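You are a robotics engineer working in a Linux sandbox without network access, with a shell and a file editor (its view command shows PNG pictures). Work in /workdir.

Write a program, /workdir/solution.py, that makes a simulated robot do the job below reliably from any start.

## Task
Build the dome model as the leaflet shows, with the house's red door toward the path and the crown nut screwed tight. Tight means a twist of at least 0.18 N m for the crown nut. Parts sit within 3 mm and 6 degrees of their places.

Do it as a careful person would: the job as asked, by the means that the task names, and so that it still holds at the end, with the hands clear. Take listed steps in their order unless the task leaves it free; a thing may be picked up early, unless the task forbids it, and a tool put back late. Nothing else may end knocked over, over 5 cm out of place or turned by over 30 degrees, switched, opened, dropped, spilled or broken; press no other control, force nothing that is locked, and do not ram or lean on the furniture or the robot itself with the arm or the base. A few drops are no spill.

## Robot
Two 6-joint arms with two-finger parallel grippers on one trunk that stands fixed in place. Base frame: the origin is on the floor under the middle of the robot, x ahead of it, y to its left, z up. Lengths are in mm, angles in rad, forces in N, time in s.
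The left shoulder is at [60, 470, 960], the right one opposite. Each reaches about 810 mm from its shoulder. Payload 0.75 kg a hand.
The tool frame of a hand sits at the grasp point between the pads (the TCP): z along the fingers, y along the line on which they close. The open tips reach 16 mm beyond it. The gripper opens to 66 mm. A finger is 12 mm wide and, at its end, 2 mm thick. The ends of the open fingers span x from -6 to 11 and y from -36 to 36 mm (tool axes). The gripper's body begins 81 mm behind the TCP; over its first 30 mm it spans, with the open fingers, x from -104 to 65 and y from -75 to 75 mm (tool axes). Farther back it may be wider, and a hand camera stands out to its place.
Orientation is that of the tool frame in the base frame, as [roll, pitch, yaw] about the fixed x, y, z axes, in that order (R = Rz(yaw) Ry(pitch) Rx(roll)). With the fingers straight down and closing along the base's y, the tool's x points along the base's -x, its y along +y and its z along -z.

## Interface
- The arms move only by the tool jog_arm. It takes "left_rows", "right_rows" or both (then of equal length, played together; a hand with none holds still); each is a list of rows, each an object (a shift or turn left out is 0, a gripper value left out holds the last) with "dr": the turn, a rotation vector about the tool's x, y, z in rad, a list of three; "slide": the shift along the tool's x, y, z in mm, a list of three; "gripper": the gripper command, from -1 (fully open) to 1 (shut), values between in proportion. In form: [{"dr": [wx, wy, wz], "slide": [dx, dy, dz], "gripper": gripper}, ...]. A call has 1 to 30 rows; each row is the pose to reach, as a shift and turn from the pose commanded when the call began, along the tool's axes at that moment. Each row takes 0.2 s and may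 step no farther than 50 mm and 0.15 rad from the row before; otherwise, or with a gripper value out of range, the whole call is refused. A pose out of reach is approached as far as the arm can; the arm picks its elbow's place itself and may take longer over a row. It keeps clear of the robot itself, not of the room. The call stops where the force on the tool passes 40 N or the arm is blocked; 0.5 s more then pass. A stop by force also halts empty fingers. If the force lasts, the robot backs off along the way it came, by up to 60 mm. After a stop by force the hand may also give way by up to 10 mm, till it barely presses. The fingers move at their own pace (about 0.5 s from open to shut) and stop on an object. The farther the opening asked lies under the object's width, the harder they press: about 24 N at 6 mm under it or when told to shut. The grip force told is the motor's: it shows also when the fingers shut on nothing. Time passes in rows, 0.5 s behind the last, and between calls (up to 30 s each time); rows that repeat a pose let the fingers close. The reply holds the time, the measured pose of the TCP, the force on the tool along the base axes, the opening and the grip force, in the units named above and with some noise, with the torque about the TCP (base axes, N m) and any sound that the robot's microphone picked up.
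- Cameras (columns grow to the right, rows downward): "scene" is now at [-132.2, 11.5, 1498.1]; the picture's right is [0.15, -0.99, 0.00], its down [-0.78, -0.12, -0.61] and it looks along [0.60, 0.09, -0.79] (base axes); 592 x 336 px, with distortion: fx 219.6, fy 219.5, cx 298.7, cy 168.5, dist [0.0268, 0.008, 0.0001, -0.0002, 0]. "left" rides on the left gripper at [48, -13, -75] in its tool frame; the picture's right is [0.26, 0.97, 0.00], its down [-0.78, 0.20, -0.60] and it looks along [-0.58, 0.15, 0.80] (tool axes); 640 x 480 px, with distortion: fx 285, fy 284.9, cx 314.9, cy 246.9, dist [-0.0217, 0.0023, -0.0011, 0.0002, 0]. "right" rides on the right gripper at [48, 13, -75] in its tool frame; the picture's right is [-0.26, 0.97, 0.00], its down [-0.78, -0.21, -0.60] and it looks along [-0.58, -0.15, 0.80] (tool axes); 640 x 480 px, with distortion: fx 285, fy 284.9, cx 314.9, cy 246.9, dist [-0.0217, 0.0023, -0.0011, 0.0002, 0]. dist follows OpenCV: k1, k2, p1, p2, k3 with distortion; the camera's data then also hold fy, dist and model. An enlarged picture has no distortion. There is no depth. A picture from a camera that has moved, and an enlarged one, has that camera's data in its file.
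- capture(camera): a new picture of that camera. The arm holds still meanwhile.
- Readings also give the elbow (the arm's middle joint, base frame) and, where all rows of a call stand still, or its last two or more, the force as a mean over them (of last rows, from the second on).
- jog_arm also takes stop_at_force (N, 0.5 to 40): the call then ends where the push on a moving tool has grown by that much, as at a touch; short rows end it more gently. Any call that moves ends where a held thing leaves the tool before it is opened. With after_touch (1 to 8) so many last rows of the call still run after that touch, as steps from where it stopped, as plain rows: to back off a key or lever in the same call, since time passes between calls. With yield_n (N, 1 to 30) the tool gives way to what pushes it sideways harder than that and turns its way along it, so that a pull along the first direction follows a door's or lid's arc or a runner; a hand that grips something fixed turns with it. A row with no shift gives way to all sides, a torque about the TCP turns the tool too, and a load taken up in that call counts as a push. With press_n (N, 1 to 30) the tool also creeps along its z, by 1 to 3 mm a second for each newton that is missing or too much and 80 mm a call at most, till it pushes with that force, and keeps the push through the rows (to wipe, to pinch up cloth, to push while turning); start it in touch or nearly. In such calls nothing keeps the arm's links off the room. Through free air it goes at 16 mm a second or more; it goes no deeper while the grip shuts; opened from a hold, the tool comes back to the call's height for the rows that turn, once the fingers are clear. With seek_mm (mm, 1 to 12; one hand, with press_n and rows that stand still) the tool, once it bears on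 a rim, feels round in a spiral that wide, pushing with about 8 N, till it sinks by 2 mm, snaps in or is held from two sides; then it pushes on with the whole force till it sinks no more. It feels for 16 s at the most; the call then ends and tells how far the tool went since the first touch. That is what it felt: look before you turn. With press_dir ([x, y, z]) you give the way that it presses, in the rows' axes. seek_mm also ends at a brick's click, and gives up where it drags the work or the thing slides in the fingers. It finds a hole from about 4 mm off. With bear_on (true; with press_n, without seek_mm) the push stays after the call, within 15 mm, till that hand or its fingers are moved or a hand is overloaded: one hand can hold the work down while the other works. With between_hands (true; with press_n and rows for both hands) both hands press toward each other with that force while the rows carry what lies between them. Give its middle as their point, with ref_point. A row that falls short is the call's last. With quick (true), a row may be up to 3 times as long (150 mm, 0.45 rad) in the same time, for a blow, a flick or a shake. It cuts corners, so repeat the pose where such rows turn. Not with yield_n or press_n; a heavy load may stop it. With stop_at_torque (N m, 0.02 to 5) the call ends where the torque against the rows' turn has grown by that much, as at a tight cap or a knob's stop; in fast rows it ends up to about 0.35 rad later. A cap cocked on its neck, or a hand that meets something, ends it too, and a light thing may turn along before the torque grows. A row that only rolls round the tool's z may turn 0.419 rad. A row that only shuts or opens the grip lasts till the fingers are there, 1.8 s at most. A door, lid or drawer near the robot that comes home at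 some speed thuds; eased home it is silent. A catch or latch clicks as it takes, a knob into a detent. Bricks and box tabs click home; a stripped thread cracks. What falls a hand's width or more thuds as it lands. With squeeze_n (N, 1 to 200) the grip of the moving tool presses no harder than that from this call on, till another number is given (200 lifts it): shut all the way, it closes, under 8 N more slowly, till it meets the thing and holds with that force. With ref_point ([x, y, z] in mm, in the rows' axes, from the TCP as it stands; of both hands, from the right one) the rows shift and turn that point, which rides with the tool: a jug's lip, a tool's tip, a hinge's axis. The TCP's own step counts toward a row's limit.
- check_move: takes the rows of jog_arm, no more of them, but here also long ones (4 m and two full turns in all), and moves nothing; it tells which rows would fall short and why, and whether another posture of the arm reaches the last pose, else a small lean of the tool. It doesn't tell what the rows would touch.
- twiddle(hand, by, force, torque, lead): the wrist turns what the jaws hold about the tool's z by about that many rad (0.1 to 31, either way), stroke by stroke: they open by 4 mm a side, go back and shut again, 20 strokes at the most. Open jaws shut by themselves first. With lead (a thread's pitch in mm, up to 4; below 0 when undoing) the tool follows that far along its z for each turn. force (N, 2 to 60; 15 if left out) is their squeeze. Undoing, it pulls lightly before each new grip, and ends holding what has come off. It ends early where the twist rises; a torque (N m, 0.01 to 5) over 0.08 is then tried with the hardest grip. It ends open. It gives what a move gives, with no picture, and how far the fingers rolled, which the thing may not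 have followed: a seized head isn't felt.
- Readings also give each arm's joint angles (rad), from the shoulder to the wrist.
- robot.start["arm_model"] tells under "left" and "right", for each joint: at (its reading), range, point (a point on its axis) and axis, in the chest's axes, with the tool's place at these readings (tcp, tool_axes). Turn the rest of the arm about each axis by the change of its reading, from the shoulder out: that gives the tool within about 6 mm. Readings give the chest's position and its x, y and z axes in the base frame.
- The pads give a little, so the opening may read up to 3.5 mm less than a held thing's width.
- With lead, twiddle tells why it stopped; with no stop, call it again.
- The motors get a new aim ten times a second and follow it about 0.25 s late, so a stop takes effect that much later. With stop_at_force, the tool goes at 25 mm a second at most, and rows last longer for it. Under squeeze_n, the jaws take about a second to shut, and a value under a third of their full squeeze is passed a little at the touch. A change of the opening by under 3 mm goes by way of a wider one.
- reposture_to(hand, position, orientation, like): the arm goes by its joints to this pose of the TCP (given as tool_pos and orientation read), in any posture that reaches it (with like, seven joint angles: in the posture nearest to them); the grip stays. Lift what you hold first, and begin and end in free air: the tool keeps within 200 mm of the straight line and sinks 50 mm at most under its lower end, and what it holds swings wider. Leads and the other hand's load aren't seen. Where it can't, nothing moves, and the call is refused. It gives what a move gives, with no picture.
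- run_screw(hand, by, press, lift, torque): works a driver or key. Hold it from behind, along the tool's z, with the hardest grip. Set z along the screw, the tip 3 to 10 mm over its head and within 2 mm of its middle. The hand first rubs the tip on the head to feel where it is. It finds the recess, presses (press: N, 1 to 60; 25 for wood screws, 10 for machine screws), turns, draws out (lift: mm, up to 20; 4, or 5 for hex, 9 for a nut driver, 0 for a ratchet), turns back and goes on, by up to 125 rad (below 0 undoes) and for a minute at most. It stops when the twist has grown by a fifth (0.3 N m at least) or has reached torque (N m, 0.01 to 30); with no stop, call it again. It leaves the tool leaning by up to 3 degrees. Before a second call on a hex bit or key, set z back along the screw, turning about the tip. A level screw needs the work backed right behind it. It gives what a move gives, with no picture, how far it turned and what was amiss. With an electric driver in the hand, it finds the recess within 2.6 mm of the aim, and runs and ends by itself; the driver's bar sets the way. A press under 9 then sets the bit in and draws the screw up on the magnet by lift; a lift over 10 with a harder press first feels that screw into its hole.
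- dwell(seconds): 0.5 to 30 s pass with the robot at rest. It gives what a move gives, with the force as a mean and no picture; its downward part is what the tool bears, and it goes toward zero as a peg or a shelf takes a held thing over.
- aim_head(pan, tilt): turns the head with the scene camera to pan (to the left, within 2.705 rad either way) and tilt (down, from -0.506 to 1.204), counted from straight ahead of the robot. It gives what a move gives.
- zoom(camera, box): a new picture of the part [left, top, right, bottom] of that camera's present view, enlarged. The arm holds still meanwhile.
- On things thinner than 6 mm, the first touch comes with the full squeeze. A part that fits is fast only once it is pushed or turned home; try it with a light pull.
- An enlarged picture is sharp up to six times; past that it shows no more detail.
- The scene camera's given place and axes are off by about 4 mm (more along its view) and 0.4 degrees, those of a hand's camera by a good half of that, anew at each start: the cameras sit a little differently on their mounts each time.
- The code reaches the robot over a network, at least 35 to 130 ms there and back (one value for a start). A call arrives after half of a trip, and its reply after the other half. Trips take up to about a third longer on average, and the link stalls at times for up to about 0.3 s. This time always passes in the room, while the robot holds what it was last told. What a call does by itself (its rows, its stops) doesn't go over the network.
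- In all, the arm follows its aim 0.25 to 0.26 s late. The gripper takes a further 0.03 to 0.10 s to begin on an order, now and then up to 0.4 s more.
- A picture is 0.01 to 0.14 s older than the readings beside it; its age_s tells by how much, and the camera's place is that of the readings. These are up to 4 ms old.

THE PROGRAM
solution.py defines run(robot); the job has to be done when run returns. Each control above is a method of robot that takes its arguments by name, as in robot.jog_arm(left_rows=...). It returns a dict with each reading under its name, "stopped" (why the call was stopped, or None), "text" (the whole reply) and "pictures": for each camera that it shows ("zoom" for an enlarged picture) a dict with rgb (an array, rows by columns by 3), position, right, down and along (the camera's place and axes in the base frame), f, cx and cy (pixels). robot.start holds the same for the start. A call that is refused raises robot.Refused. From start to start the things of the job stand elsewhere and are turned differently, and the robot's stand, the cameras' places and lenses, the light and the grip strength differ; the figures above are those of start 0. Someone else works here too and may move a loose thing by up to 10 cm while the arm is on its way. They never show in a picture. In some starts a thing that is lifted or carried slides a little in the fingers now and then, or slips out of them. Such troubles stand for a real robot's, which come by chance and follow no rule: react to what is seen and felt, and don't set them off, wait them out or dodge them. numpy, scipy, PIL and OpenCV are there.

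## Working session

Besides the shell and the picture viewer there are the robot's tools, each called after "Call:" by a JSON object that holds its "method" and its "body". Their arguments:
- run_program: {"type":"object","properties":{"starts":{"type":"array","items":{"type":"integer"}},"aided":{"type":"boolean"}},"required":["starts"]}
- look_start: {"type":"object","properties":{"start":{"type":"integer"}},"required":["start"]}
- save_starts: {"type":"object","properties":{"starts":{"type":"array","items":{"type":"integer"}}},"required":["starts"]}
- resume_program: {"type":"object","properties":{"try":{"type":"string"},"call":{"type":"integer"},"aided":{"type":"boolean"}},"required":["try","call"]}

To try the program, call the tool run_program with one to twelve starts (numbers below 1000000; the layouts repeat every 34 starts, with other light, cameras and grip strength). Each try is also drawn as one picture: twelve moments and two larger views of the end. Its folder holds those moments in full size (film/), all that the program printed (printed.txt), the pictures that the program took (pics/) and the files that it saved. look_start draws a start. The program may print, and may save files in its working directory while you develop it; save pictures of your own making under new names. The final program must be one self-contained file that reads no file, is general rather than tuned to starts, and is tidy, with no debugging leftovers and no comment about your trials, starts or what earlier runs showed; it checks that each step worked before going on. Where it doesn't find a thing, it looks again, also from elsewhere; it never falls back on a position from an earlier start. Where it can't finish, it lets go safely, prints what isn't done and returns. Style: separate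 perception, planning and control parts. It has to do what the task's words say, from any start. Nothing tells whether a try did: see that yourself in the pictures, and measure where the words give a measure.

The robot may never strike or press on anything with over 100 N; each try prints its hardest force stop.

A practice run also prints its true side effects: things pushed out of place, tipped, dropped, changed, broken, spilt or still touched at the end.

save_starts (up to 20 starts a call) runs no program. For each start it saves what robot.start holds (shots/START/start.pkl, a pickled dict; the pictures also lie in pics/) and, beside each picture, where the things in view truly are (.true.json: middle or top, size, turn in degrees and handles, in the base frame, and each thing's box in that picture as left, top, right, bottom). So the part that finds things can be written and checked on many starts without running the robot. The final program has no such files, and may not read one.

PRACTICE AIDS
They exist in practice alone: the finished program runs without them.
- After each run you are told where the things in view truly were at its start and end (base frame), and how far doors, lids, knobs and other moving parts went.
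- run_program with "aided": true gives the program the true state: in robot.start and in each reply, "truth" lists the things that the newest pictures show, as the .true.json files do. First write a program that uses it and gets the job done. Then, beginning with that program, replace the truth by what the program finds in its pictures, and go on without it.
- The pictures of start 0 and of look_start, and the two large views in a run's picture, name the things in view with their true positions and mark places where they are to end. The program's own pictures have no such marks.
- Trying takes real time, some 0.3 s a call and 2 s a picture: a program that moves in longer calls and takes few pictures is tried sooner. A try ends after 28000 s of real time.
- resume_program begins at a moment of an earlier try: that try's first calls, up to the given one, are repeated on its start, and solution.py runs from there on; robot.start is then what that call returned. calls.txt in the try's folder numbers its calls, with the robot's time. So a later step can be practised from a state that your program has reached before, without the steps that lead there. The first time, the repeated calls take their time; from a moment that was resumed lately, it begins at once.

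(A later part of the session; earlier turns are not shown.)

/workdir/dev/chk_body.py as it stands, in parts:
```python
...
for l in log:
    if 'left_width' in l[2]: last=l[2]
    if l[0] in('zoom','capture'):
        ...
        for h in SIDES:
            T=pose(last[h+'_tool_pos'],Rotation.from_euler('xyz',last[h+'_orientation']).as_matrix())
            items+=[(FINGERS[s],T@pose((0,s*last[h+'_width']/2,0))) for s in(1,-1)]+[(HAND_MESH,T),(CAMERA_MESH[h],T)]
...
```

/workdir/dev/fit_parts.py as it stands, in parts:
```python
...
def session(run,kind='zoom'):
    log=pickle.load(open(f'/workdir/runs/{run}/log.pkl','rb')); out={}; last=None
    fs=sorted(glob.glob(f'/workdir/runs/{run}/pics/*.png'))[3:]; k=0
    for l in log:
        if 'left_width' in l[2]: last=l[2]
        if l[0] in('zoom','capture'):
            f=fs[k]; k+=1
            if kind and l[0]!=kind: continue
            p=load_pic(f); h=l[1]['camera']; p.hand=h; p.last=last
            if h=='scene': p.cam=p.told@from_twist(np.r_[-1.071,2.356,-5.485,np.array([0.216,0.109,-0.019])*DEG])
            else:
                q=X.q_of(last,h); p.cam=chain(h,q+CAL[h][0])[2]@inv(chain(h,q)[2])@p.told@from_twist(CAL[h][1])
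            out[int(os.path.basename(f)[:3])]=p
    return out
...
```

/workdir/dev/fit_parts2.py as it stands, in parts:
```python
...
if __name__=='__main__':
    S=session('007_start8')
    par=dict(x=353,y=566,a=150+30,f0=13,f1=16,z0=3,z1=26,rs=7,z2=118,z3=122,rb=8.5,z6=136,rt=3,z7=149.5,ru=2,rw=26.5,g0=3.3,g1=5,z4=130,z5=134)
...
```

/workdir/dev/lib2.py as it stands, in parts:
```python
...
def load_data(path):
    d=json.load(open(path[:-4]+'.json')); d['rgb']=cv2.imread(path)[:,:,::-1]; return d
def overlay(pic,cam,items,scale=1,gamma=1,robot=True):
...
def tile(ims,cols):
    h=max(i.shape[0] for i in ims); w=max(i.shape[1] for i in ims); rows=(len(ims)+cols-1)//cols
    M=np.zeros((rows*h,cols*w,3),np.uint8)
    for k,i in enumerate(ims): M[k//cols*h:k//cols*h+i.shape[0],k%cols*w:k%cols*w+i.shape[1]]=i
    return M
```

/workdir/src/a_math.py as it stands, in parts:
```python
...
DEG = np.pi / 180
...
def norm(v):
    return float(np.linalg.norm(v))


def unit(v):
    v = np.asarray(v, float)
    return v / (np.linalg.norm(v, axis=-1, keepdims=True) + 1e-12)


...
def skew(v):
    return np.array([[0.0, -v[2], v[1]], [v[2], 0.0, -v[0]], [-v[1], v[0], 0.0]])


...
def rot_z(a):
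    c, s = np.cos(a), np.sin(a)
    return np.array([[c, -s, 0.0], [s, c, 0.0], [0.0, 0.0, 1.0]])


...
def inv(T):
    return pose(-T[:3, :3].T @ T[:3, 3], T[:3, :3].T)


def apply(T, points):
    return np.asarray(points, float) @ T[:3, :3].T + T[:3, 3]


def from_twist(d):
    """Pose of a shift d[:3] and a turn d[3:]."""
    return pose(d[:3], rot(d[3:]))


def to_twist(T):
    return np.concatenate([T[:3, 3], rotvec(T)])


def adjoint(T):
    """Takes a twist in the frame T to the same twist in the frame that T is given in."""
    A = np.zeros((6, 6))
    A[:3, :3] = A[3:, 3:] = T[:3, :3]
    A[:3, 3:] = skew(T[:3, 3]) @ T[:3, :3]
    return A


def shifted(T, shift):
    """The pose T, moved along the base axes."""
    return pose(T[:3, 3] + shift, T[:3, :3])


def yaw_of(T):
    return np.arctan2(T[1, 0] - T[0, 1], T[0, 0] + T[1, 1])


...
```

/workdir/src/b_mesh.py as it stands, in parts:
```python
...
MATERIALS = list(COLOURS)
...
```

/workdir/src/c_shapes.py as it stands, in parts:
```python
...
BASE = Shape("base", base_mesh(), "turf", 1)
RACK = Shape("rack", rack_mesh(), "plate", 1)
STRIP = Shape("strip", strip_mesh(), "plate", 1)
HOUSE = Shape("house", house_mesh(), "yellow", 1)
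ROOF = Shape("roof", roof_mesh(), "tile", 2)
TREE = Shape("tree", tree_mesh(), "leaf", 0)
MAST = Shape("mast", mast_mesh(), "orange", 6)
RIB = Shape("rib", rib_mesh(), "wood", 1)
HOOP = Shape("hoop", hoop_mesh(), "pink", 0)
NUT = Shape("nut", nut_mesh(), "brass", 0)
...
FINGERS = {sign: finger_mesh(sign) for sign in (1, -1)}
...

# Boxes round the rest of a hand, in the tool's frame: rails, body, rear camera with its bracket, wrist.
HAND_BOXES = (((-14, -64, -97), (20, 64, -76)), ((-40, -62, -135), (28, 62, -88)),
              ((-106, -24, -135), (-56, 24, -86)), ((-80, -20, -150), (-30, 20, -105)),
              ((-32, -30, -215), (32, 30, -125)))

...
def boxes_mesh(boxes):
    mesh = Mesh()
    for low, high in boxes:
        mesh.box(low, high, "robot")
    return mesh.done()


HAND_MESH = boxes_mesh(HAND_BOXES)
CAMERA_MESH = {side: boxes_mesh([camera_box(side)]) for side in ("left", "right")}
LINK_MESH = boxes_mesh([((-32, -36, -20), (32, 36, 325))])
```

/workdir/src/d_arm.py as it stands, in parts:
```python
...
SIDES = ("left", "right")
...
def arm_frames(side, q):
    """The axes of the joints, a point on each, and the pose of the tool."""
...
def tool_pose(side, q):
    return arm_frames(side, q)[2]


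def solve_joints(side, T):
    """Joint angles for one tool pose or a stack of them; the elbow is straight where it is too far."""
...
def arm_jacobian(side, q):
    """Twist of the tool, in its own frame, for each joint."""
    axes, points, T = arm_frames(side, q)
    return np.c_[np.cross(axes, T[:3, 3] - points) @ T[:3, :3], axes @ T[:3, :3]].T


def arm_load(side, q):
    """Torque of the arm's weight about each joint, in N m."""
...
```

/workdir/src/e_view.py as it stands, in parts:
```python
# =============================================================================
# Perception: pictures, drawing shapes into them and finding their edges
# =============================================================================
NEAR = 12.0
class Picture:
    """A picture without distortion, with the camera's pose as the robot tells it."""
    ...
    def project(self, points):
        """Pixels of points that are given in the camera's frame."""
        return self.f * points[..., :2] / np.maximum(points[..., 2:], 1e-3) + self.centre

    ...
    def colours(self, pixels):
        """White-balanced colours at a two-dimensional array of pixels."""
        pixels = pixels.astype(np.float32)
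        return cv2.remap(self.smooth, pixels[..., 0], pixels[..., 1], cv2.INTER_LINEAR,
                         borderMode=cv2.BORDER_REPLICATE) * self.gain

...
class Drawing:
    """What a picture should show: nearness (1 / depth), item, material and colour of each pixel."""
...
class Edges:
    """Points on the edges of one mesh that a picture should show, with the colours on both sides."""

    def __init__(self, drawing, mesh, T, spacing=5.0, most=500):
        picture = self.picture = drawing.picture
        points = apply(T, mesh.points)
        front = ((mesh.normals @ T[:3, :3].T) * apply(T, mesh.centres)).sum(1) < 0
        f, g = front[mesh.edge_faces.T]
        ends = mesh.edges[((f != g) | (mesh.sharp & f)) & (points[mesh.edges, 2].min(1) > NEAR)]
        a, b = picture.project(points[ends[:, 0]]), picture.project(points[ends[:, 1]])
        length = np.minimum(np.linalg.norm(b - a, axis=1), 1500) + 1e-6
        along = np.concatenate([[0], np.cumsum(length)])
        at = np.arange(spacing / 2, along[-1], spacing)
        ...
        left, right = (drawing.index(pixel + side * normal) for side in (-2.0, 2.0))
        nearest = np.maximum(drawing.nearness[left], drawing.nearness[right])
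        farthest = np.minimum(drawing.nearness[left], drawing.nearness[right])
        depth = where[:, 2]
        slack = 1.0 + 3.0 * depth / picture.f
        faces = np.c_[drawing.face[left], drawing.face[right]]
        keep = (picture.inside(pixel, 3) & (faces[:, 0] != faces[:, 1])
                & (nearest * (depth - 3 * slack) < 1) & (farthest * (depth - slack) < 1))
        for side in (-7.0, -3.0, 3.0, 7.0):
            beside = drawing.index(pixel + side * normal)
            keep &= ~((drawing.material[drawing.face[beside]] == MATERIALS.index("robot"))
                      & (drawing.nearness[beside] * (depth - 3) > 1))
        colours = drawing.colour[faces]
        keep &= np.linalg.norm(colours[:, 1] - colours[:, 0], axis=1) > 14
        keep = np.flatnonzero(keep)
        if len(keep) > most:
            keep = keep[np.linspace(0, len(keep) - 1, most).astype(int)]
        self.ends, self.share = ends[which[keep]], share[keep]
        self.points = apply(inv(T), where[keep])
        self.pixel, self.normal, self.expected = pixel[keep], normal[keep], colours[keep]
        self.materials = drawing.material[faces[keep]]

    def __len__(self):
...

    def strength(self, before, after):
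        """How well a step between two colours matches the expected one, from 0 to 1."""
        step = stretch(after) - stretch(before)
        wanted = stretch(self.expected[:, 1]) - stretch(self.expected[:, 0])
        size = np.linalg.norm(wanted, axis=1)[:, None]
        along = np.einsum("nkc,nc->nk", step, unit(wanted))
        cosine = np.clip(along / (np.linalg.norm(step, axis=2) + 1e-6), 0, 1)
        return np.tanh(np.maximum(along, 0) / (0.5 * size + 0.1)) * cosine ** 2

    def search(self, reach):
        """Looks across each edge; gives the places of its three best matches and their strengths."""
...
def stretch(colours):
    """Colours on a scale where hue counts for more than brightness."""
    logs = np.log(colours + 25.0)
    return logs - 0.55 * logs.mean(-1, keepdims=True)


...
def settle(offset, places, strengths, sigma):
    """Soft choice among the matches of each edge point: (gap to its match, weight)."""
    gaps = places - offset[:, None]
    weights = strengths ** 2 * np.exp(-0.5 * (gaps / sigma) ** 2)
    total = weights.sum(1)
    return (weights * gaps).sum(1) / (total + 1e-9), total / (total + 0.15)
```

View /tmp/m.png

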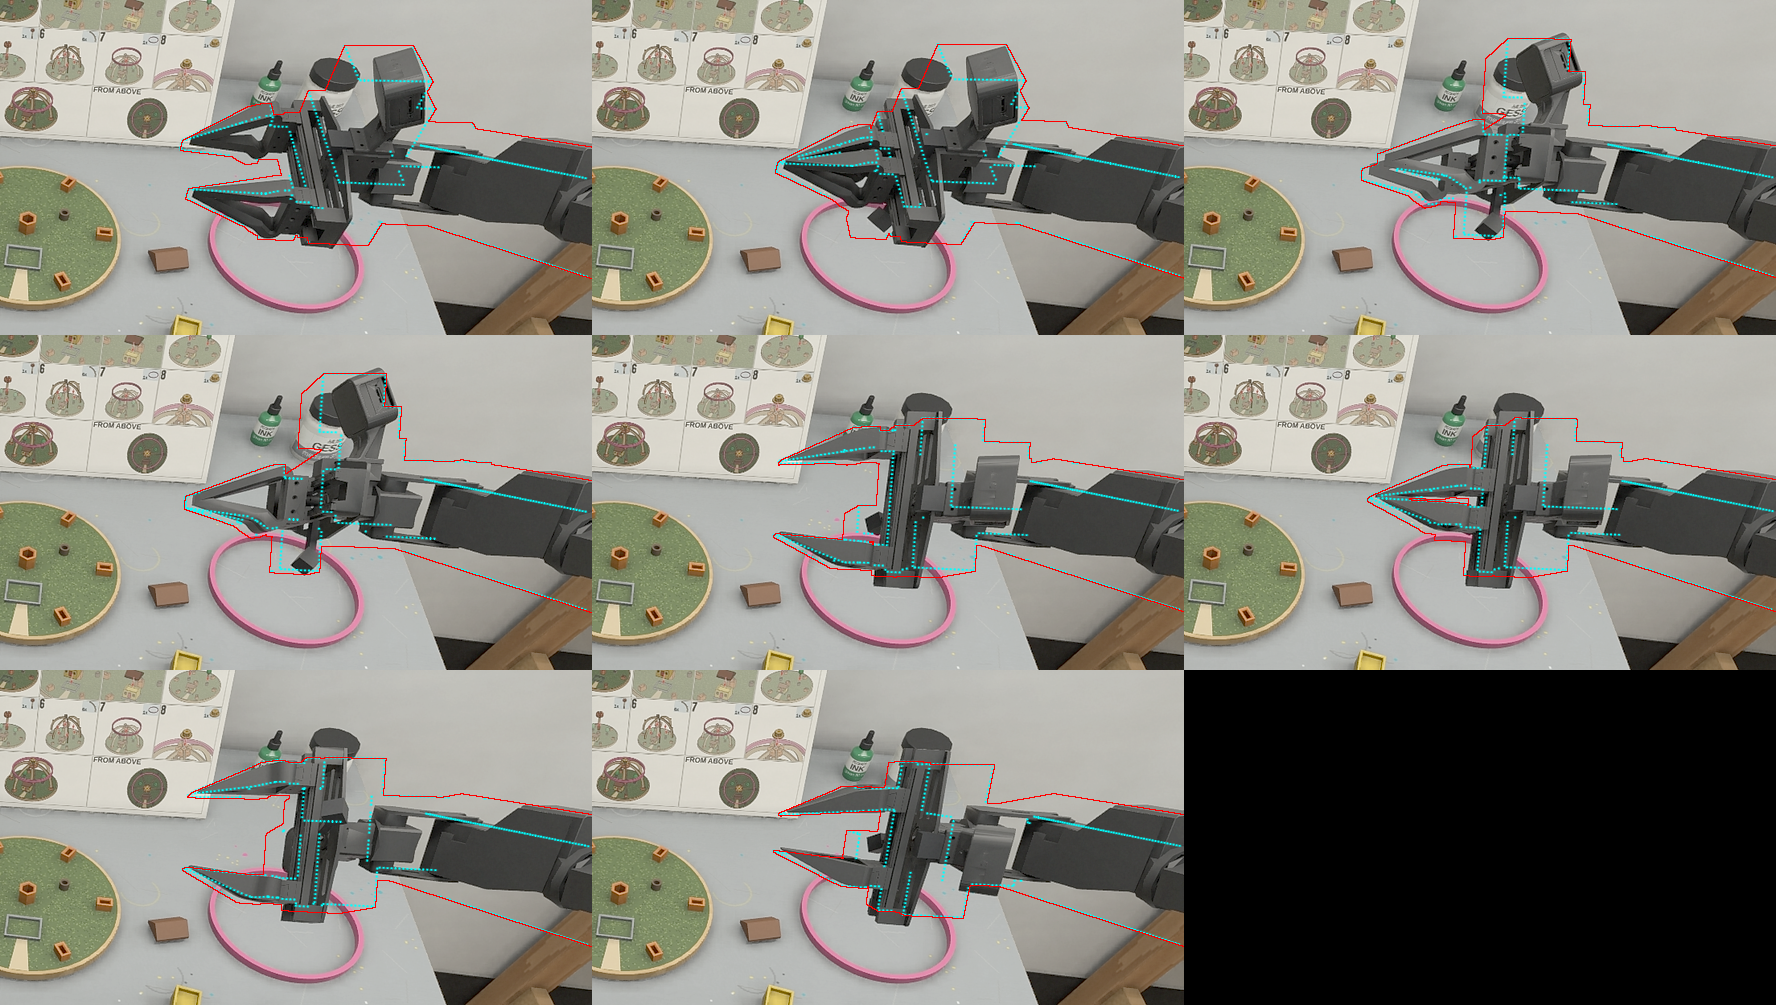

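```bash
cd /workdir; python3 - <<'E'
s=open('src/c_shapes.py').read()
s=s.replace('''HAND_BOXES = (((-14, -64, -97), (20, 64, -76)), ((-40, -62, -135), (28, 62, -88)),
              ((-106, -24, -135), (-56, 24, -86)), ((-80, -20, -150), (-30, 20, -105)),
              ((-32, -30, -215), (32, 30, -125)))''','''HAND_BOXES = (((-24, -75, -112), (22, 75, -77)), ((-66, -22, -135), (28, 22, -88)),
              ((-107, -25, -140), (-60, 25, -88)), ((-30, -32, -215), (30, 32, -108)))''')
s=s.replace('''rails, body, rear camera with its bracket, wrist.''','''rails, bracket, rear camera, wrist.''')
s=s.replace("LINK_MESH = boxes_mesh([((-32, -36, -20), (32, 36, 325))])","LINK_MESH = boxes_mesh([((-28, -34, -20), (28, 34, 320))])")
open('src/c_shapes.py','w').write(s)
s=open('src/e_view.py').read()
s=s.replace('''    def __init__(self, drawing, mesh, T, spacing=5.0, most=500):''','''    def __init__(self, drawing, mesh, T, spacing=5.0, most=400):''')
s=s.replace('''        for side in (-7.0, -3.0, 3.0, 7.0):
            beside = drawing.index(pixel + side * normal)
            keep &= ~((drawing.material[drawing.face[beside]] == MATERIALS.index("robot"))
                      & (drawing.nearness[beside] * (depth - 3) > 1))
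''','''        for side in (-6.0, -2.0, 2.0, 6.0):
            beside = drawing.index(pixel + side * normal)
            material = drawing.material[drawing.face[beside]]
            keep &= material != MATERIALS.index("robot")
            if MATERIALS.index("finger") not in mesh.materials:
                keep &= (material != MATERIALS.index("finger")) | (drawing.nearness[beside] * (depth - 1) < 1)
''')
s=s.replace('''        self.materials = drawing.material[faces[keep]]
''','''        self.plain = np.ptp(drawing.material[faces[keep]], axis=1) > 0
''')
s=s.replace('''    """Points on the edges of one mesh that a picture should show, with the colours on both sides."""''','''    """Points on the edges of one mesh that a picture should show, with the colours on both sides.

    An edge is plain where two materials meet, so that it shows in any light.
    """''')
open('src/e_view.py','w').write(s)
E
cat > src/f_belief.py <<'E'
# =============================================================================
# Perception: what is known about the arms, the cameras and the things
# =============================================================================

def spread(shift, turn):
    """Standard deviations of a twist; each argument is one number or three, the turn in degrees."""
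    return np.concatenate([np.broadcast_to(shift, 3), np.broadcast_to(turn, 3) * DEG])


class Frame:
    """A pose that is known in a parent frame, up to a small twist."""

    def __init__(self, parent, local, index):
        self.parent, self.local, self.index = parent, local, index

    @property
    def pose(self):
        return self.local if self.parent is None else self.parent.pose @ self.local

    def jacobian(self, size):
        """The twist of this frame, in its own axes, for each unknown."""
        J = np.zeros((6, size)) if self.parent is None else adjoint(inv(self.local)) @ self.parent.jacobian(size)
        J[:, self.index] += np.eye(6)
        return J

    def state(self):
        return self.local

    def restore(self, state, step):
        self.local = state @ from_twist(step[self.index])


class Thing(Frame):
    """A frame with a shape."""

    def __init__(self, parent, local, index, shape):
        super().__init__(parent, local, index)
        self.shape, self.mesh = shape, shape.mesh

    @property
    def middle(self):
        return apply(self.pose, self.shape.centre)


class ArmFrame:
    """Where a tool truly is: its joints differ from their readings by an offset, a sag and some play."""

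    OFFSET = np.full(6, 0.022)
    SAG = np.array([0, 0.003, 0.004, 0.01, 0.015, 0.01])
    PLAY = np.array([1.3, 1.3, 1.6, 2.5, 2.5, 2.5]) * 1e-3

    def __init__(self, side, index):
        self.side, self.index = side, index
        self.errors = np.zeros((3, 6))
        self.read = self.load = None
        self.width = 66.0

    def error(self, load):
        return self.errors[0] + self.errors[1] * load + self.errors[2]

    @property
    def joints(self):
        return self.read + self.error(self.load)

    @property
    def pose(self):
        return tool_pose(self.side, self.joints)

    def reading_for(self, joints):
        """What the motors read when the joints truly stand so."""
        return joints - self.error(arm_load(self.side, joints))

    def jacobian(self, size):
        J, A = np.zeros((6, size)), arm_jacobian(self.side, self.joints)
        J[:, self.index] = np.hstack([A, A * self.load, A])
        return J

    def state(self):
        return self.errors

    def restore(self, state, step):
        self.errors = state + step[self.index].reshape(3, 6)


class Belief:
    """A Kalman filter over all frames."""

    def __init__(self, start):
        self.frames, self.things = [], []
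        self.P = np.zeros((0, 0))
        self.arms, self.cameras, self.mounts = {}, {}, {}
        for side in SIDES:
            arm = self.arms[side] = ArmFrame(side, self.grow(np.r_[ArmFrame.OFFSET, ArmFrame.SAG, ArmFrame.PLAY]))
            self.frames.append(arm)
            self.mounts[side] = inv(read_pose(start, side)) @ Picture(start["pictures"][side]).told
            self.cameras[side] = self.add(arm, self.mounts[side], spread(3.0, 0.25))
        self.mounts["scene"] = Picture(start["pictures"]["scene"]).told
        self.cameras["scene"] = self.add(None, self.mounts["scene"], spread((4, 4, 6), 0.45))
        self.table = self.add(None, np.eye(4), np.zeros(6))
        self.take_readings(start)

    def grow(self, sigmas):
        size = len(self.P)
        self.P = np.pad(self.P, (0, len(sigmas)))
        index = np.arange(size, len(self.P))
        self.P[index, index] = np.square(sigmas)
        return index

    def add(self, parent, local, sigmas, shape=None):
        index = self.grow(sigmas)
        frame = Frame(parent, local, index) if shape is None else Thing(parent, local, index, shape)
        self.frames.append(frame)
        if shape is not None:
            self.things.append(frame)
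        return frame

    def put(self, frame, parent, local, sigmas):
        """Forgets what was known of a frame and gives it a new pose."""
        frame.parent, frame.local = parent, local
        self.P[frame.index] = self.P[:, frame.index] = 0
        self.loosen(frame, sigmas)

    def loosen(self, frame, sigmas, at=None):
        """Lets a frame have moved by so much, along the axes of a pose in it."""
        A = np.eye(6) if at is None else adjoint(at)
        self.P[np.ix_(frame.index, frame.index)] += (A * np.square(sigmas)) @ A.T

    def attach(self, frame, parent):
        """Hands a frame over to another parent, where it is."""
        F = np.eye(len(self.P))
        F[frame.index] = self.relative(frame, parent)
        frame.parent, frame.local = parent, inv(parent.pose) @ frame.pose
        self.P = F @ self.P @ F.T

    def relative(self, frame, other):
        """The twist of a frame against another, in its own axes, for each unknown."""
        size = len(self.P)
        return frame.jacobian(size) - adjoint(inv(frame.pose) @ other.pose) @ other.jacobian(size)

    def doubt(self, frame, other, point=(0, 0, 0)):
        """Standard deviation, in its worst direction, of a point of a frame against another frame."""
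        J = np.c_[np.eye(3), -skew(point)] @ self.relative(frame, other)
        return float(np.sqrt(max(np.linalg.eigvalsh(J @ self.P @ J.T)[-1], 0)))

    def take_readings(self, reply):
        """Follows the arms to their new readings; the farther they went, the less is known of their play."""
        for side, arm in self.arms.items():
            read = solve_joints(side, read_pose(reply, side))
            if arm.read is not None:
                moved = np.abs(read - arm.read).max()
                kept, play = np.exp(-moved / 0.8 - 0.03 * min(moved / 0.01, 1)), arm.index[12:]
                arm.errors = arm.errors * [[1], [1], [kept]]
                self.P[play] *= kept
                self.P[:, play] *= kept
                self.P[play, play] += (1 - kept ** 2) * ArmFrame.PLAY ** 2
            arm.read, arm.load, arm.width = read, arm_load(side, read), float(reply[side + "_width"])

    def take_camera(self, name, picture):
        """Gives the pose of a picture in its camera's frame; an arm may have crept since its reading."""
        told = self.mounts[name]
        if name in self.arms:
            arm = self.arms[name]
            T = tool_pose(name, arm.read)
            told = T @ told
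            arm.read = solve_joints(name, shifted(T, picture.told[:3, 3] - told[:3, 3]))
        return pose(R=told[:3, :3].T @ picture.told[:3, :3])

    def snapshot(self):
        return [frame.state() for frame in self.frames]

    def restore(self, snapshot, step=None):
        step = np.zeros(len(self.P)) if step is None else step
        for frame, state in zip(self.frames, snapshot):
            frame.restore(state, step)

    def robot_items(self):
        """The meshes of both arms with their poses; a camera's own housing comes under its name."""
        items = []
        for side, arm in self.arms.items():
            axes, points, T = arm_frames(side, arm.joints)
            items += [(FINGERS[sign], T @ pose((0, sign * arm.width / 2, 0)), None) for sign in (1, -1)]
            items += [(HAND_MESH, T, None), (CAMERA_MESH[side], T, side)]
            for a, b in ((points[1], points[2]), (points[2], points[3])):
                along = unit(b - a)
                items.append((LINK_MESH, pose(a, np.c_[np.cross(axes[1], along), axes[1], along]), None))
        return items

    def items(self, camera_name):
        """All that a camera may see."""
        return ([(thing.mesh, thing.pose) for thing in self.things]
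                + [(mesh, T) for mesh, T, owner in self.robot_items() if owner != camera_name])


def read_pose(reply, side):
    return pose(reply[side + "_tool_pos"], Rotation.from_euler("xyz", reply[side + "_orientation"]).as_matrix())


# =============================================================================
# Perception: fitting the belief to a picture
# =============================================================================

class Finger:
    """A finger as something to be fitted."""

    def __init__(self, arm, sign):
        self.arm, self.mesh, self.local = arm, FINGERS[sign], pose((0, sign * arm.width / 2, 0))

    @property
    def pose(self):
        return self.arm.pose @ self.local

    def jacobian(self, size):
        return adjoint(inv(self.local)) @ self.arm.jacobian(size)


class Match:
    """The edges of one thing in one picture, and how they move with the unknowns."""

    def __init__(self, fit, drawing, thing):
        self.thing = thing
        self.T = inv(fit.camera_pose) @ thing.pose
        self.edges = Edges(drawing, thing.mesh, self.T)
        self.link = fit.belief.relative(thing, fit.camera)
        self.quality = 0.0
        if len(self.edges):
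            self.J = self.edges.jacobian(self.T)[1]
            self.middle = self.edges.points.mean(0)

    def __len__(self):
        return len(self.edges)

    def plain_count(self):
        return int(self.edges.plain.sum())

    def pixel_doubt(self, P):
        """Standard deviation of the edges' offsets in the picture."""
        variance = np.einsum("ni,ij,nj->n", self.J, self.link @ P @ self.link.T, self.J)
        return float(np.sqrt(max(np.percentile(variance, 85), 0)))

    def shift_link(self):
        """The shift of the thing's middle in the picture, for each unknown."""
        x, y, z = apply(self.T, self.middle)
        lens = self.edges.picture.f / z * np.array([[1, 0, -x / z], [0, 1, -y / z]])
        return lens @ self.T[:3, :3] @ np.c_[np.eye(3), -skew(self.middle)] @ self.link

    def best_shift(self, mean, covariance):
        """Slides the edges over the picture; gives the best shift, its step and how well it matched."""
        edges = self.edges
        reach = np.minimum(3.5 * np.sqrt(np.diag(covariance)) + 2, 160)
        step = max(1.5, reach.max() / 22)
        shifts = np.stack(np.meshgrid(*[np.arange(-r, r + step, step) for r in reach]), -1).reshape(-1, 2)
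        penalty = np.einsum("ni,ij,nj->n", shifts, np.linalg.inv(covariance + np.eye(2)), shifts)
        shifts, penalty = shifts[penalty < 13] + mean, penalty[penalty < 13]
        chosen = np.flatnonzero(edges.plain) if self.plain_count() >= 15 else np.arange(len(edges))
        chosen = chosen[::1 + len(chosen) // 110]
        at, gap = edges.pixel[chosen, None] + shifts, edges.normal[chosen, None] * (0.7 * step + 1.5)
        score = edges.strength(edges.picture.colours(at - gap), edges.picture.colours(at + gap), chosen).mean(0)
        best = np.argmax(score - 0.008 * penalty)
        return shifts[best], step, score[best]

    def information(self, step, sigma):
        """What the edges say about the unknowns after a step; errors that all edges share limit it."""
        gap, weight = settle(self.J @ (self.link @ step), self.places, self.strengths, sigma)
        plain = self.edges.plain
        self.quality = float(weight[plain].mean() if plain.sum() >= 10 else weight.mean())
        weight = weight * np.where(plain, 1, 0.5) / max(sigma, 1.0) ** 2
        H, b = self.J.T @ (self.J * weight[:, None]), self.J.T @ (weight * gap)
        seen = apply(self.T, self.middle)
        ray, distance = self.T[:3, :3].T @ unit(seen), norm(seen)
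        shared = np.diag(spread(np.hypot(0.08, 0.2 * distance / self.edges.picture.f), 0.12) ** 2)
        shared[:3, :3] += np.outer(ray, ray) * (distance * (0.001 + 0.25 / (self.edges.pixel.std(0).max() + 1))) ** 2
        A = adjoint(pose(self.middle))
        damp = np.linalg.inv(np.eye(6) + H @ A @ shared @ A.T)
        return self.link.T @ damp @ H @ self.link, self.link.T @ damp @ b


class Fit:
    """Corrects the belief by one picture. quality tells for each thing in view how well it matched."""

    GOOD = 0.36

    def __init__(self, belief, name, picture):
        self.belief, self.name, self.picture = belief, name, picture
        self.camera, self.turn = belief.cameras[name], belief.take_camera(name, picture)
        self.quality, self.counts = {}, {}

    @property
    def camera_pose(self):
        return self.camera.pose @ self.turn

    def matches(self, things):
        drawing = Drawing(self.picture, self.camera_pose, self.belief.items(self.name))
        found = [Match(self, drawing, thing) for thing in things if self.in_view(thing)]
        return sorted([match for match in found if len(match) >= 14], key=lambda match: -match.plain_count())

    def in_view(self, thing):
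        points = apply(inv(self.camera_pose) @ thing.pose, thing.mesh.points)
        pixels = self.picture.project(points[points[:, 2] > NEAR])
        return len(pixels) > 0 and np.all(pixels.max(0) > 0) and np.all(pixels.min(0) < self.picture.size)

    def slide(self, matches):
        """A first, coarse step; gives it with the covariance that is left."""
        step, P = np.zeros(len(self.belief.P)), self.belief.P
        for match in matches:
            link = match.shift_link()
            covariance = link @ P @ link.T
            if np.trace(covariance) > 5:
                shift, grain, score = match.best_shift(link @ step, covariance)
                if score > 0.25:
                    gain = P @ link.T @ np.linalg.inv(covariance + np.eye(2) * (0.5 * grain + 0.7) ** 2)
                    step, P = step + gain @ (shift - link @ step), P - gain @ link @ P
        return step, P

    def refine(self, matches, step, P):
        """Pulls the edges onto their matches; gives the whole step and the covariance that is left."""
        prior, more = self.belief.P, np.zeros(len(step))
        for match in matches:
            match.reach = int(np.clip(3 * match.pixel_doubt(P) + 2, 4, 24))
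            match.places, match.strengths = match.edges.search(match.reach)
        for share in (1, 0.8, 0.6, 0.45, 0.3, 0.15, 0, 0):
            H, b = np.zeros_like(prior), np.zeros(len(step))
            for match in matches:
                more_H, more_b = match.information(more, 0.9 * (match.reach / 1.6) ** share)
                H, b = H + more_H, b + more_b
            P = np.linalg.solve(np.eye(len(H)) + prior @ H, prior)
            more = P @ (b + H @ (step + more)) - step
        return step + more, (P + P.T) / 2, max(np.abs(m.J @ (m.link @ more)).max() for m in matches)

    def run(self, things, rounds=4):
        belief, before = self.belief, self.belief.snapshot()
        matches = self.matches(things)
        step, P = self.slide(matches)
        stale = step.any()
        for _ in range(rounds):
            if stale:
                belief.restore(before, step)
                matches = self.matches(things)
            if not matches:
                break
            step, P, moved = self.refine(matches, step, P)
            if moved < 3:
                break
            stale = True
        self.quality.update({match.thing: match.quality for match in matches})
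        self.counts.update({match.thing: match.plain_count() for match in matches})
        good = [match.thing for match in matches if match.quality > self.GOOD]
        if good and len(good) == len(matches):
            belief.restore(before, step)
            belief.P = P
            return self
        belief.restore(before)
        return self.run(good, rounds) if good else self

    def saw(self, thing, least=25):
        return self.quality.get(thing, 0) > self.GOOD and self.counts[thing] >= least

    def missed(self, thing, least=25):
        """The thing should have shown, and did not."""
        return self.counts.get(thing, 0) >= least and self.quality[thing] <= self.GOOD
E
python3 - <<'E'
s=open('/workdir/src/e_view.py').read()
s=s.replace('''    def strength(self, before, after):''','''    def strength(self, before, after, chosen=slice(None)):''')
s=s.replace('''wanted = stretch(self.expected[:, 1]) - stretch(self.expected[:, 0])''','''wanted = stretch(self.expected[chosen, 1]) - stretch(self.expected[chosen, 0])''')
open('/workdir/src/e_view.py','w').write(s)
E
cat > dev/replay7.py <<'E'
from lib2 import *
run='007_start8'
log=pickle.load(open(f'/workdir/runs/{run}/log.pkl','rb'))
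start=pickle.load(open('/workdir/shots/8/start.pkl','rb'))
B=Belief(start); B.put(B.table,None,pose((0,0,740)),spread((0,0,0.5),0))
T={}
def add(n,sh,x,y,a,z=0,s=3): T[n]=B.add(B.table,pose((x+np.random.randn()*s*.7,y+np.random.randn()*s*.7,z),rot_z(a*DEG)),spread((s,s,0.1),(0.1,0.1,2)),sh)
np.random.seed(0)
add('base',BASE,420,100,0); add('rack',RACK,445,407.5,0); add('strip',STRIP,330.7,409.3,0)
for k in range(6): T[f'rib{k}']=B.add(T['rack'],pose((0,(k-2.5)*37,9),rot_z(np.pi)),spread((1,1,.3),1),RIB)
add('t1',TREE,403,308,0); add('t2',TREE,311,322,0,9); add('mast',MAST,353,566,180); add('house',HOUSE,359,-291,33); add('roof',ROOF,333,-127,17); add('hoop',HOOP,555,-284,0); add('nut',NUT,525,-104,0)
N={v:k for k,v in T.items()}
f=Fit(B,'scene',Picture(start['pictures']['scene'])).run(B.things); print({N[k]:round(v,2) for k,v in f.quality.items()})
for h in SIDES:
    f=Fit(B,h,Picture(start['pictures'][h])).run([Finger(B.arms[h],s) for s in(1,-1)]); print(h,list(f.quality.values()),list(f.counts.values()),to_twist(inv(B.mounts[h])@B.cameras[h].local))
fs=sorted(glob.glob(f'/workdir/runs/{run}/pics/*.png'))[3:]; k=0; ims=[]
for l in log:
    if 'left_width' in l[2]: B.take_readings(l[2])
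    if l[0] in('zoom','capture'):
        fn=fs[k]; k+=1; h=l[1]['camera']; p=Picture(load_data(fn)); t=time.time()
        c0=B.cameras[h].pose
        f=Fit(B,h,p).run(B.things)
        print(os.path.basename(fn),f'{time.time()-t:.2f}',to_twist(inv(c0)@B.cameras[h].pose)*np.r_[1,1,1,[1/DEG]*3],' '.join(f'{N[k]}:{v:.2f}/{f.counts[k]}' for k,v in f.quality.items()))
        if k%6==1: ims.append(overlay(p,f.camera_pose,B.items(h)))
for n,t in T.items(): print(n,t.pose[:3,3],yaw_of(t.pose)/DEG,B.doubt(t,T['base']))
for h in SIDES: print(B.arms[h].errors/DEG,to_twist(inv(B.mounts[h])@B.cameras[h].local))
cv2.imwrite('/tmp/m.png',cv2.resize(tile(ims[:12],4),None,fx=.75,fy=.75,interpolation=cv2.INTER_AREA))
E
cd dev; python3 replay7.py
```

```text
{'base': 0.52, 'rack': 0.47, 'strip': 0.66, 'hoop': 0.53, 'mast': 0.54, 'roof': 0.74, 'rib4': 0.5, 'rib1': 0.4, 'rib3': 0.41, 'rib0': 0.37, 'rib2': 0.46, 'rib5': 0.5, 'house': 0.78}
left [0.7755860100968921, 0.7186543015816886] [77, 76] [-4.328  2.644 -0.378 -0.     0.002  0.004]
right [0.7382709748344974, 0.7803063875448175] [84, 78] [ 0.719 -0.148 -0.574 -0.    -0.002 -0.001]
005_right.png 0.32 [-0.005 -1.264  2.835 -1.195  1.122 -1.15 ] hoop:0.69/169 house:0.68/57
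006_zoom.png 0.02 [-0.104 -0.285  0.162 -0.062  0.027 -0.01 ] house:0.68/190
009_right.png 0.04 [-1.782  2.177  3.028 -0.249 -0.181 -0.729] hoop:0.73/108 house:0.72/58
011_zoom.png 0.02 [-0.109 -0.281  0.257  0.017 -0.032  0.071] house:0.62/201
014_right.png 0.03 [-0.166  0.451  0.283  0.062  0.153  0.002] hoop:0.79/64 house:0.75/57
015_zoom.png 0.02 [-0.207  0.354 -0.411  0.09   0.09  -0.013] house:0.63/198
019_right.png 0.04 [-0.505  0.475  0.304 -0.02  -0.147 -0.046] hoop:0.76/118 house:0.77/47
020_zoom.png 0.02 [-0.398  0.035 -0.353  0.106 -0.027  0.126] house:0.70/191
024_right.png 0.04 [0.109 0.266 0.555 0.002 0.092 0.036] hoop:0.71/61 house:0.76/42
025_zoom.png 0.02 [-0.437  0.043 -0.139  0.01  -0.022  0.102] house:0.72/192
028_right.png 0.02 [-0.316  0.35   0.667 -0.004 -0.044  0.015] hoop:0.72/64 house:0.76/52
029_zoom.png 0.02 [ 0.016 -0.364  0.047 -0.072 -0.017 -0.034] house:0.64/203
033_right.png 0.07 [-0.355  0.313  0.816 -0.181 -0.078 -0.273] base:0.62/180 hoop:0.78/147 roof:0.80/48 nut:0.67/27
034_zoom.png 0.02 [-0.138 -0.208  0.413 -0.042  0.007 -0.04 ] roof:0.76/243
039_right.png 0.12 [-0.077  0.316 -0.337  0.104 -0.053  0.001] base:0.57/182 hoop:0.56/55 roof:0.49/53 house:0.80/16 t2:0.28/15
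040_zoom.png 0.02 [-0.384  0.181 -0.126  0.041  0.069 -0.024] roof:0.55/183
044_right.png 0.17 [ 0.824  0.102  0.008  0.126  0.253 -0.019] base:0.59/312 rack:0.28/97 roof:0.44/67 mast:0.10/52 rib0:0.07/21 house:0.71/21 strip:0.44/20 t1:0.40/18
045_zoom.png 0.03 [-0.278 -0.092  0.002  0.025  0.037 -0.011] roof:0.55/178 base:0.51/119
050_right.png 0.06 [-0.574  0.149  0.766 -0.16   0.046 -0.163] base:0.65/121 hoop:0.78/116 roof:0.72/52 house:0.71/35
051_zoom.png 0.02 [ 0.02  -0.279  0.096 -0.031 -0.003  0.026] roof:0.71/195
055_right.png 0.06 [ 0.074  0.729 -0.163  0.082 -0.006 -0.08 ] base:0.55/96 hoop:0.52/70 roof:0.53/45 house:0.72/31
056_zoom.png 0.02 [-0.12   0.005  0.025  0.004 -0.01   0.015] roof:0.47/130
059_right.png 0.06 [ 0.416  0.745  0.231  0.013 -0.024  0.052] base:0.56/246 roof:0.54/53 hoop:0.74/52 t2:0.49/31 strip:0.53/16
060_zoom.png 0.02 [-0.207  0.002  0.048  0.016  0.     0.   ] roof:0.53/181
064_right.png 0.07 [ 0.272  0.552 -0.27   0.037  0.105 -0.059] hoop:0.76/170 base:0.59/155 nut:0.68/50 roof:0.46/29 house:0.75/28
065_zoom.png 0.05 [-0.115 -0.126  0.107 -0.019  0.009 -0.013] nut:0.54/214
070_right.png 0.10 [-0.92   0.514 -0.1   -0.087 -0.148 -0.227] base:0.55/165 hoop:0.69/148 nut:0.70/40
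071_zoom.png 0.05 [-0.174 -0.148 -0.149 -0.016 -0.004  0.002] nut:0.64/157 base:0.06/19
075_right.png 0.20 [-0.172  1.273 -0.025 -0.01   0.008 -0.117] base:0.55/282 hoop:0.80/191 mast:0.10/39 nut:0.65/35 rack:0.41/30 strip:0.51/23 rib0:0.04/23 t2:0.27/14
076_zoom.png 0.10 [-0.102 -0.03  -0.136  0.    -0.01  -0.008] nut:0.57/161 base:0.21/92 hoop:0.80/44
080_right.png 0.07 [ 0.527  0.111  0.275 -0.017  0.06   0.038] base:0.59/273 hoop:0.63/150 nut:0.40/53 roof:0.61/52 house:0.75/33
081_zoom.png 0.02 [-0.014  0.018 -0.097  0.     0.     0.   ] nut:0.36/197
086_right.png 0.06 [-0.106 -1.486  0.561  0.031 -0.063 -0.309] hoop:0.75/240 base:0.72/108 nut:0.75/37
087_zoom.png 0.03 [-0.006 -0.106  0.092  0.03  -0.052  0.011] nut:0.65/167 hoop:0.69/76
091_right.png 0.05 [-0.198  0.933 -0.13  -0.197 -0.038 -0.009] hoop:0.68/255
092_zoom.png 0.02 [-0.051 -0.005 -0.04   0.015 -0.005 -0.002] hoop:0.69/272
096_right.png 0.04 [-0.338 -0.111  0.658  0.002 -0.036 -0.148] hoop:0.72/246 house:0.69/57
097_zoom.png 0.02 [-0.092 -0.213  0.052  0.003  0.001 -0.039] hoop:0.73/261
101_right.png 0.05 [-1.072 -0.473  0.102  0.126 -0.212 -0.108] hoop:0.75/251
102_zoom.png 0.03 [-0.065 -0.057  0.041  0.005 -0.005 -0.021] hoop:0.78/266
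107_left.png 0.35 [ 4.639  0.765  3.159 -1.957 -0.843 -0.683] rack:0.47/200 base:0.56/127 mast:0.62/123 strip:0.67/83 rib5:0.57/51 rib0:0.66/45 rib1:0.52/37 t1:0.65/33 rib2:0.33/30 rib3:0.34/20 rib4:0.56/11
108_zoom.png 0.13 [-0.414 -0.754 -0.228 -0.111  0.003  0.056] rack:0.46/271 mast:0.60/166 rib5:0.49/128 rib4:0.45/36 rib3:0.35/30
112_left.png 0.25 [ 0.439  3.56   1.544  0.524  0.099 -0.258] rack:0.47/185 base:0.42/170 mast:0.59/106 hoop:0.73/77 strip:0.61/62 rib0:0.38/37 t2:0.64/18 t1:0.63/16 roof:0.72/16 nut:0.44/15 rib3:0.52/14 rib5:0.31/14 house:0.68/14 rib4:0.37/13 rib1:0.65/9 rib2:0.64/7
113_zoom.png 0.08 [ 1.06  -0.311  0.31  -0.017 -0.046  0.075] strip:0.50/180 mast:0.54/177 rack:0.62/76 t2:0.62/31
116_left.png 0.09 [ 1.266  1.745  0.817 -0.048  0.107  0.122] rack:0.54/134 mast:0.68/101 strip:0.61/59 rib4:0.48/57 rib5:0.52/52 rib3:0.47/38 rib2:0.46/27
117_zoom.png 0.03 [-0.288  0.843  0.273  0.112  0.11   0.029] mast:0.58/192
121_left.png 0.12 [ 0.569  0.606  1.553 -0.211 -0.111  0.065] rack:0.47/171 mast:0.59/127 base:0.55/97 hoop:0.78/77 strip:0.66/74 rib5:0.52/57 rib4:0.48/53 rib3:0.43/50 rib0:0.56/40 rib2:0.42/40 rib1:0.58/36 t1:0.64/22
122_zoom.png 0.10 [-0.088 -0.188 -0.055  0.02  -0.017 -0.003] rack:0.42/252 mast:0.55/165 strip:0.46/147 rib5:0.32/74 rib4:0.34/59 rib3:0.30/41 t1:0.67/33 rib2:0.31/28 rib1:0.44/13
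125_left.png 0.20 [ 0.626  0.278  1.104 -0.023  0.012 -0.301] mast:0.65/131 rack:0.61/90 strip:0.61/92 rib5:0.29/74 rib4:0.18/29 rib3:0.46/14
126_zoom.png 0.03 [ 0.043  0.019  0.121  0.035  0.008 -0.047] strip:0.53/212 mast:0.59/172 t2:0.60/14
130_left.png 0.14 [ 0.564  0.849  1.348  0.08  -0.114  0.012] rack:0.51/184 base:0.44/171 mast:0.55/119 hoop:0.71/67 rib0:0.42/38 strip:0.64/35 rib5:0.15/28 roof:0.72/17 rib4:0.30/16 t1:0.78/16 t2:0.69/15 house:0.66/13 rib1:0.58/7 rib2:0.68/6 rib3:0.53/5
131_zoom.png 0.25 [ 0.105 -0.235 -0.397  0.038 -0.077  0.008] rack:0.46/232 base:0.54/203 mast:0.50/168 strip:0.52/93 t2:0.57/64 t1:0.64/62 rib4:0.22/50 rib3:0.51/37 rib5:0.40/30 rib2:0.51/15 rib0:0.27/11 rib1:0.71/8
134_left.png 0.25 [ 0.349  1.473  0.24  -0.263  0.233  0.05 ] base:0.46/277 rack:0.40/175 mast:0.64/103 strip:0.55/93 hoop:0.73/90 rib3:0.45/51 rib4:0.54/49 rib0:0.60/47 rib2:0.34/47 rib1:0.41/42 rib5:0.56/41 roof:0.68/27 t1:0.64/22 t2:0.54/22 nut:0.37/14
135_zoom.png 0.08 [-0.134 -0.097  0.042 -0.003  0.003 -0.013] mast:0.61/177 strip:0.58/136 rack:0.31/84 rib5:0.40/18
140_left.png 0.07 [ 0.711  0.11   0.246 -0.01   0.228 -0.186] strip:0.59/169 mast:0.53/99 rack:0.68/74 t2:0.55/40 rib5:0.44/33 rib4:0.53/32 rib3:0.65/23
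141_zoom.png 0.03 [-0.216  0.058 -0.269 -0.027 -0.075  0.035] mast:0.57/191 strip:0.56/151 rib5:0.48/27
144_left.png 0.07 [ 1.434  0.056  0.741 -0.044  0.085 -0.021] strip:0.62/153 mast:0.58/101 rack:0.39/85 t2:0.68/33 rib5:0.41/24 rib4:0.57/18
145_zoom.png 0.03 [-0.079  0.165 -0.031  0.043 -0.046  0.018] mast:0.57/195 strip:0.59/150
149_left.png 0.18 [ 1.769  0.812 -1.066  0.104 -0.031 -0.028] base:0.50/311 rack:0.59/122 strip:0.67/103 rib0:0.55/86 mast:0.26/59 t1:0.70/27 t2:0.71/26 rib1:0.41/9
150_zoom.png 0.04 [-0.386 -0.244  0.085 -0.026  0.03  -0.038] rack:0.56/190 strip:0.56/127 t1:0.64/107 rib0:0.43/104 base:0.73/51
154_left.png 0.20 [-0.72   0.861 -2.067  0.204 -0.135 -0.375] base:0.62/207 rack:0.50/153 strip:0.72/87 mast:0.28/81 rib1:0.69/56 rib2:0.62/56 rib3:0.55/47 rib4:0.52/45 rib5:0.32/44 rib0:0.60/39 t2:0.52/27 t1:0.69/23
155_zoom.png 0.04 [-0.098 -0.05   0.024  0.021  0.013 -0.039] rack:0.54/211 t1:0.56/91 rib0:0.60/81 strip:0.77/73 rib1:0.54/23 base:0.73/20
158_left.png 0.13 [-0.003  0.363 -0.783  0.041 -0.069 -0.125] rack:0.55/257 base:0.57/197 strip:0.62/90 rib2:0.64/54 rib1:0.61/53 rib3:0.67/50 rib5:0.67/50 rib4:0.67/43 rib0:0.49/42 t1:0.62/23 t2:0.70/23 mast:0.03/17
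159_zoom.png 0.04 [-0.096 -0.051 -0.152  0.027 -0.022 -0.02 ] rack:0.48/191 t1:0.55/95 rib0:0.54/70 base:0.67/66 strip:0.77/52
163_left.png 0.11 [-0.378  1.058 -0.08  -0.194 -0.091 -0.175] base:0.47/308 rack:0.62/271 strip:0.58/165 hoop:0.69/107 rib2:0.55/90 rib3:0.56/79 rib1:0.42/67 rib0:0.36/34 t2:0.72/28 house:0.70/27 roof:0.62/25 t1:0.65/18 nut:0.59/15
164_zoom.png 0.07 [-0.001 -0.178 -0.079 -0.003 -0.006  0.021] rack:0.48/203 base:0.35/186 rib0:0.30/94 t1:0.64/86 strip:0.56/45 rib1:0.56/17
167_left.png 0.07 [ 0.144  0.499  0.092  0.038 -0.062 -0.088] rack:0.56/300 strip:0.53/176 hoop:0.70/111 base:0.53/109 rib5:0.59/83 rib4:0.60/71 rib3:0.59/70 rib2:0.45/64 rib1:0.38/50 rib0:0.63/48 t2:0.69/19 nut:0.64/15
168_zoom.png 0.06 [-0.11  -0.275  0.179  0.003 -0.019 -0.026] rack:0.48/280 rib4:0.58/147 rib3:0.56/133 rib2:0.41/129 rib5:0.61/115 rib1:0.37/100 rib0:0.64/82 base:0.59/69
173_left.png 0.27 [ 1.37   0.32  -1.248  0.145  0.194 -0.148] strip:0.62/127 rack:0.45/89 rib0:0.54/74 rib1:0.62/50 mast:0.47/43 rib5:0.15/36 rib2:0.57/26 t2:0.80/20 t1:0.74/13 rib3:0.45/11 rib4:0.14/9
174_zoom.png 0.10 [-0.103 -0.148  0.274  0.028 -0.028  0.002] strip:0.69/170 rib0:0.60/123 rib1:0.57/113 rack:0.46/111 mast:0.44/78 rib2:0.59/73 rib5:0.25/53 rib3:0.53/37 rib4:0.42/17
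177_left.png 0.17 [-0.208  1.369 -0.316 -0.089 -0.074 -0.108] rack:0.63/292 base:0.57/113 rib1:0.55/65 mast:0.59/65 rib3:0.61/64 rib4:0.62/56 rib5:0.65/55 rib2:0.58/43 t1:0.69/32 rib0:0.21/22
178_zoom.png 0.09 [-0.23  -0.077 -0.039  0.034  0.019  0.001] rack:0.60/284 rib1:0.54/151 rib3:0.61/144 rib5:0.65/138 rib4:0.64/126 rib2:0.59/106 rib0:0.19/62 t1:0.57/22
183_left.png 0.20 [ 0.819  0.264  0.295  0.034  0.066 -0.019] base:0.51/300 rack:0.54/217 strip:0.66/96 mast:0.69/86 rib0:0.60/62 rib2:0.40/53 rib1:0.34/47 rib3:0.41/42 rib4:0.65/38 rib5:0.64/32 t2:0.74/19 t1:0.73/17
184_zoom.png 0.11 [-0.188 -0.059 -0.169  0.034 -0.018  0.001] rack:0.47/324 rib2:0.40/117 rib3:0.47/105 rib1:0.29/90 rib0:0.64/83 strip:0.63/72 rib4:0.64/56 base:0.56/53 rib5:0.68/41 t1:0.81/35
187_left.png 0.15 [-0.301  1.145 -0.723 -0.063 -0.118 -0.172] rack:0.62/262 strip:0.71/113 rib0:0.61/73 rib1:0.63/72 rib2:0.53/51 mast:0.37/51 rib5:0.31/49 rib3:0.36/35 rib4:0.23/18
188_zoom.png 0.09 [-0.     0.031 -0.18   0.047 -0.034  0.024] rack:0.52/286 rib1:0.64/148 rib0:0.60/120 rib2:0.55/108 rib5:0.30/80 rib3:0.41/78 strip:0.79/58 mast:0.41/49 rib4:0.28/43
192_left.png 0.17 [-0.176  0.757 -0.433 -0.054 -0.038 -0.105] rack:0.62/296 mast:0.36/128 rib1:0.59/84 rib2:0.60/77 rib5:0.63/67 rib3:0.63/66 rib4:0.66/62 rib0:0.48/48 strip:0.77/36 base:0.59/23
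193_zoom.png 0.05 [-0.196 -0.23   0.008 -0.008  0.024 -0.009] rack:0.56/285 rib1:0.58/162 rib2:0.60/152 rib3:0.61/138 rib5:0.60/129 rib4:0.64/118 rib0:0.47/90
196_left.png 0.20 [ 0.944  0.483  0.102 -0.013  0.006 -0.041] base:0.53/276 rack:0.55/247 strip:0.74/84 mast:0.68/83 rib0:0.57/58 rib1:0.30/58 rib3:0.60/46 rib4:0.63/42 rib5:0.62/34 rib2:0.50/32 t1:0.79/19
197_zoom.png 0.11 [-0.187 -0.021  0.1    0.034  0.009  0.001] rack:0.54/353 strip:0.75/114 rib0:0.58/100 rib1:0.32/98 rib4:0.63/90 rib3:0.58/87 rib2:0.46/81 rib5:0.62/72 base:0.31/35 t1:0.79/35
202_left.png 0.11 [-0.119  0.401  0.509  0.018 -0.181 -0.083] rack:0.51/284 base:0.41/232 rib4:0.47/89 rib5:0.51/88 rib3:0.41/80 rib2:0.38/62 strip:0.51/50 rib1:0.54/45 t2:0.64/39 t1:0.66/34 rib0:0.58/33
203_zoom.png 0.12 [-0.077 -0.155  0.062  0.002 -0.002 -0.008] rack:0.56/294 rib4:0.46/164 rib3:0.36/148 rib5:0.51/141 rib2:0.36/123 rib1:0.52/97 rib0:0.52/69 t1:0.57/64 base:0.63/49
205_zoom.png 0.05 [ 0.803  1.312  1.717  0.138 -0.11  -0.08 ] rack:0.60/279 mast:0.63/104 rib1:0.63/79 rib0:0.51/78 rib2:0.64/76 rib3:0.62/76 rib5:0.65/76 base:0.73/69 rib4:0.67/66 t1:0.55/19
206_zoom.png 0.05 [ 0.27   0.151  0.735  0.011 -0.023  0.006] rack:0.59/212 strip:0.65/138 mast:0.63/119 rib3:0.67/67 rib2:0.67/66 rib5:0.70/60 rib4:0.70/56 t2:0.68/18
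207_zoom.png 0.06 [-0.11   0.022 -0.01  -0.003  0.005  0.01 ] base:0.67/291 rack:0.58/238 strip:0.69/179 mast:0.65/63 rib0:0.57/35 rib1:0.66/31 t1:0.64/31 rib2:0.61/29 t2:0.60/29 rib3:0.66/25 rib4:0.71/19 rib5:0.60/16
base [423.877  96.872 740.163] -0.26439688637791503 4.472205223701138e-16
rack [450.045 404.266 740.628] -0.22097063079608037 0.18864059029086117
strip [335.397 406.818 740.226] -0.22104793399012496 0.19550971676475867
rib0 [449.508 311.772 750.374] 179.68519802872638 0.16372491094625483
rib1 [449.65  348.661 750.272] 179.7442124944131 0.1859528575179271
rib2 [449.741 385.646 750.263] 179.90228915802817 0.21195445135511154
rib3 [449.968 422.565 750.231] 179.82472171434725 0.22553309593298831
rib4 [450.103 459.549 750.154] 179.7929805124679 0.2536300739463359
rib5 [450.267 496.405 750.275] 179.72264695939415 0.2661925816451046
t1 [407.648 305.358 740.472] 1.2993314311750759 0.14352984433109406
t2 [315.738 318.755 749.581] -0.3461746928001333 0.1812789294657827
mast [358.579 562.835 740.153] -179.82955713007266 0.290609576734961
house [ 361.284 -294.282  740.311] 32.648949318464844 0.26867589307913853
roof [ 335.709 -130.316  740.309] 17.175462393244878 0.1780737694151512
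hoop [ 556.79  -287.181  740.196] -0.5763774976931929 0.27118606555130326
nut [ 527.682 -107.861  740.322] 0.4161231933549568 0.17670008946957985
[[ 0.333  0.416  0.007 -1.676 -1.391  1.039]
 [ 0.    -0.019 -0.074  0.079 -0.032 -0.18 ]
 [-0.001  0.005  0.     0.005  0.034  0.006]] [-4.499  2.089  0.391 -0.002  0.002  0.002]
[[-0.049 -0.077 -0.064 -1.195 -0.851 -1.389]
 [ 0.     0.007  0.17  -0.431 -0.101 -0.176]
 [-0.017  0.008  0.02  -0.007  0.049  0.002]] [ 0.17  -0.175 -0.527 -0.     0.002 -0.002]
```

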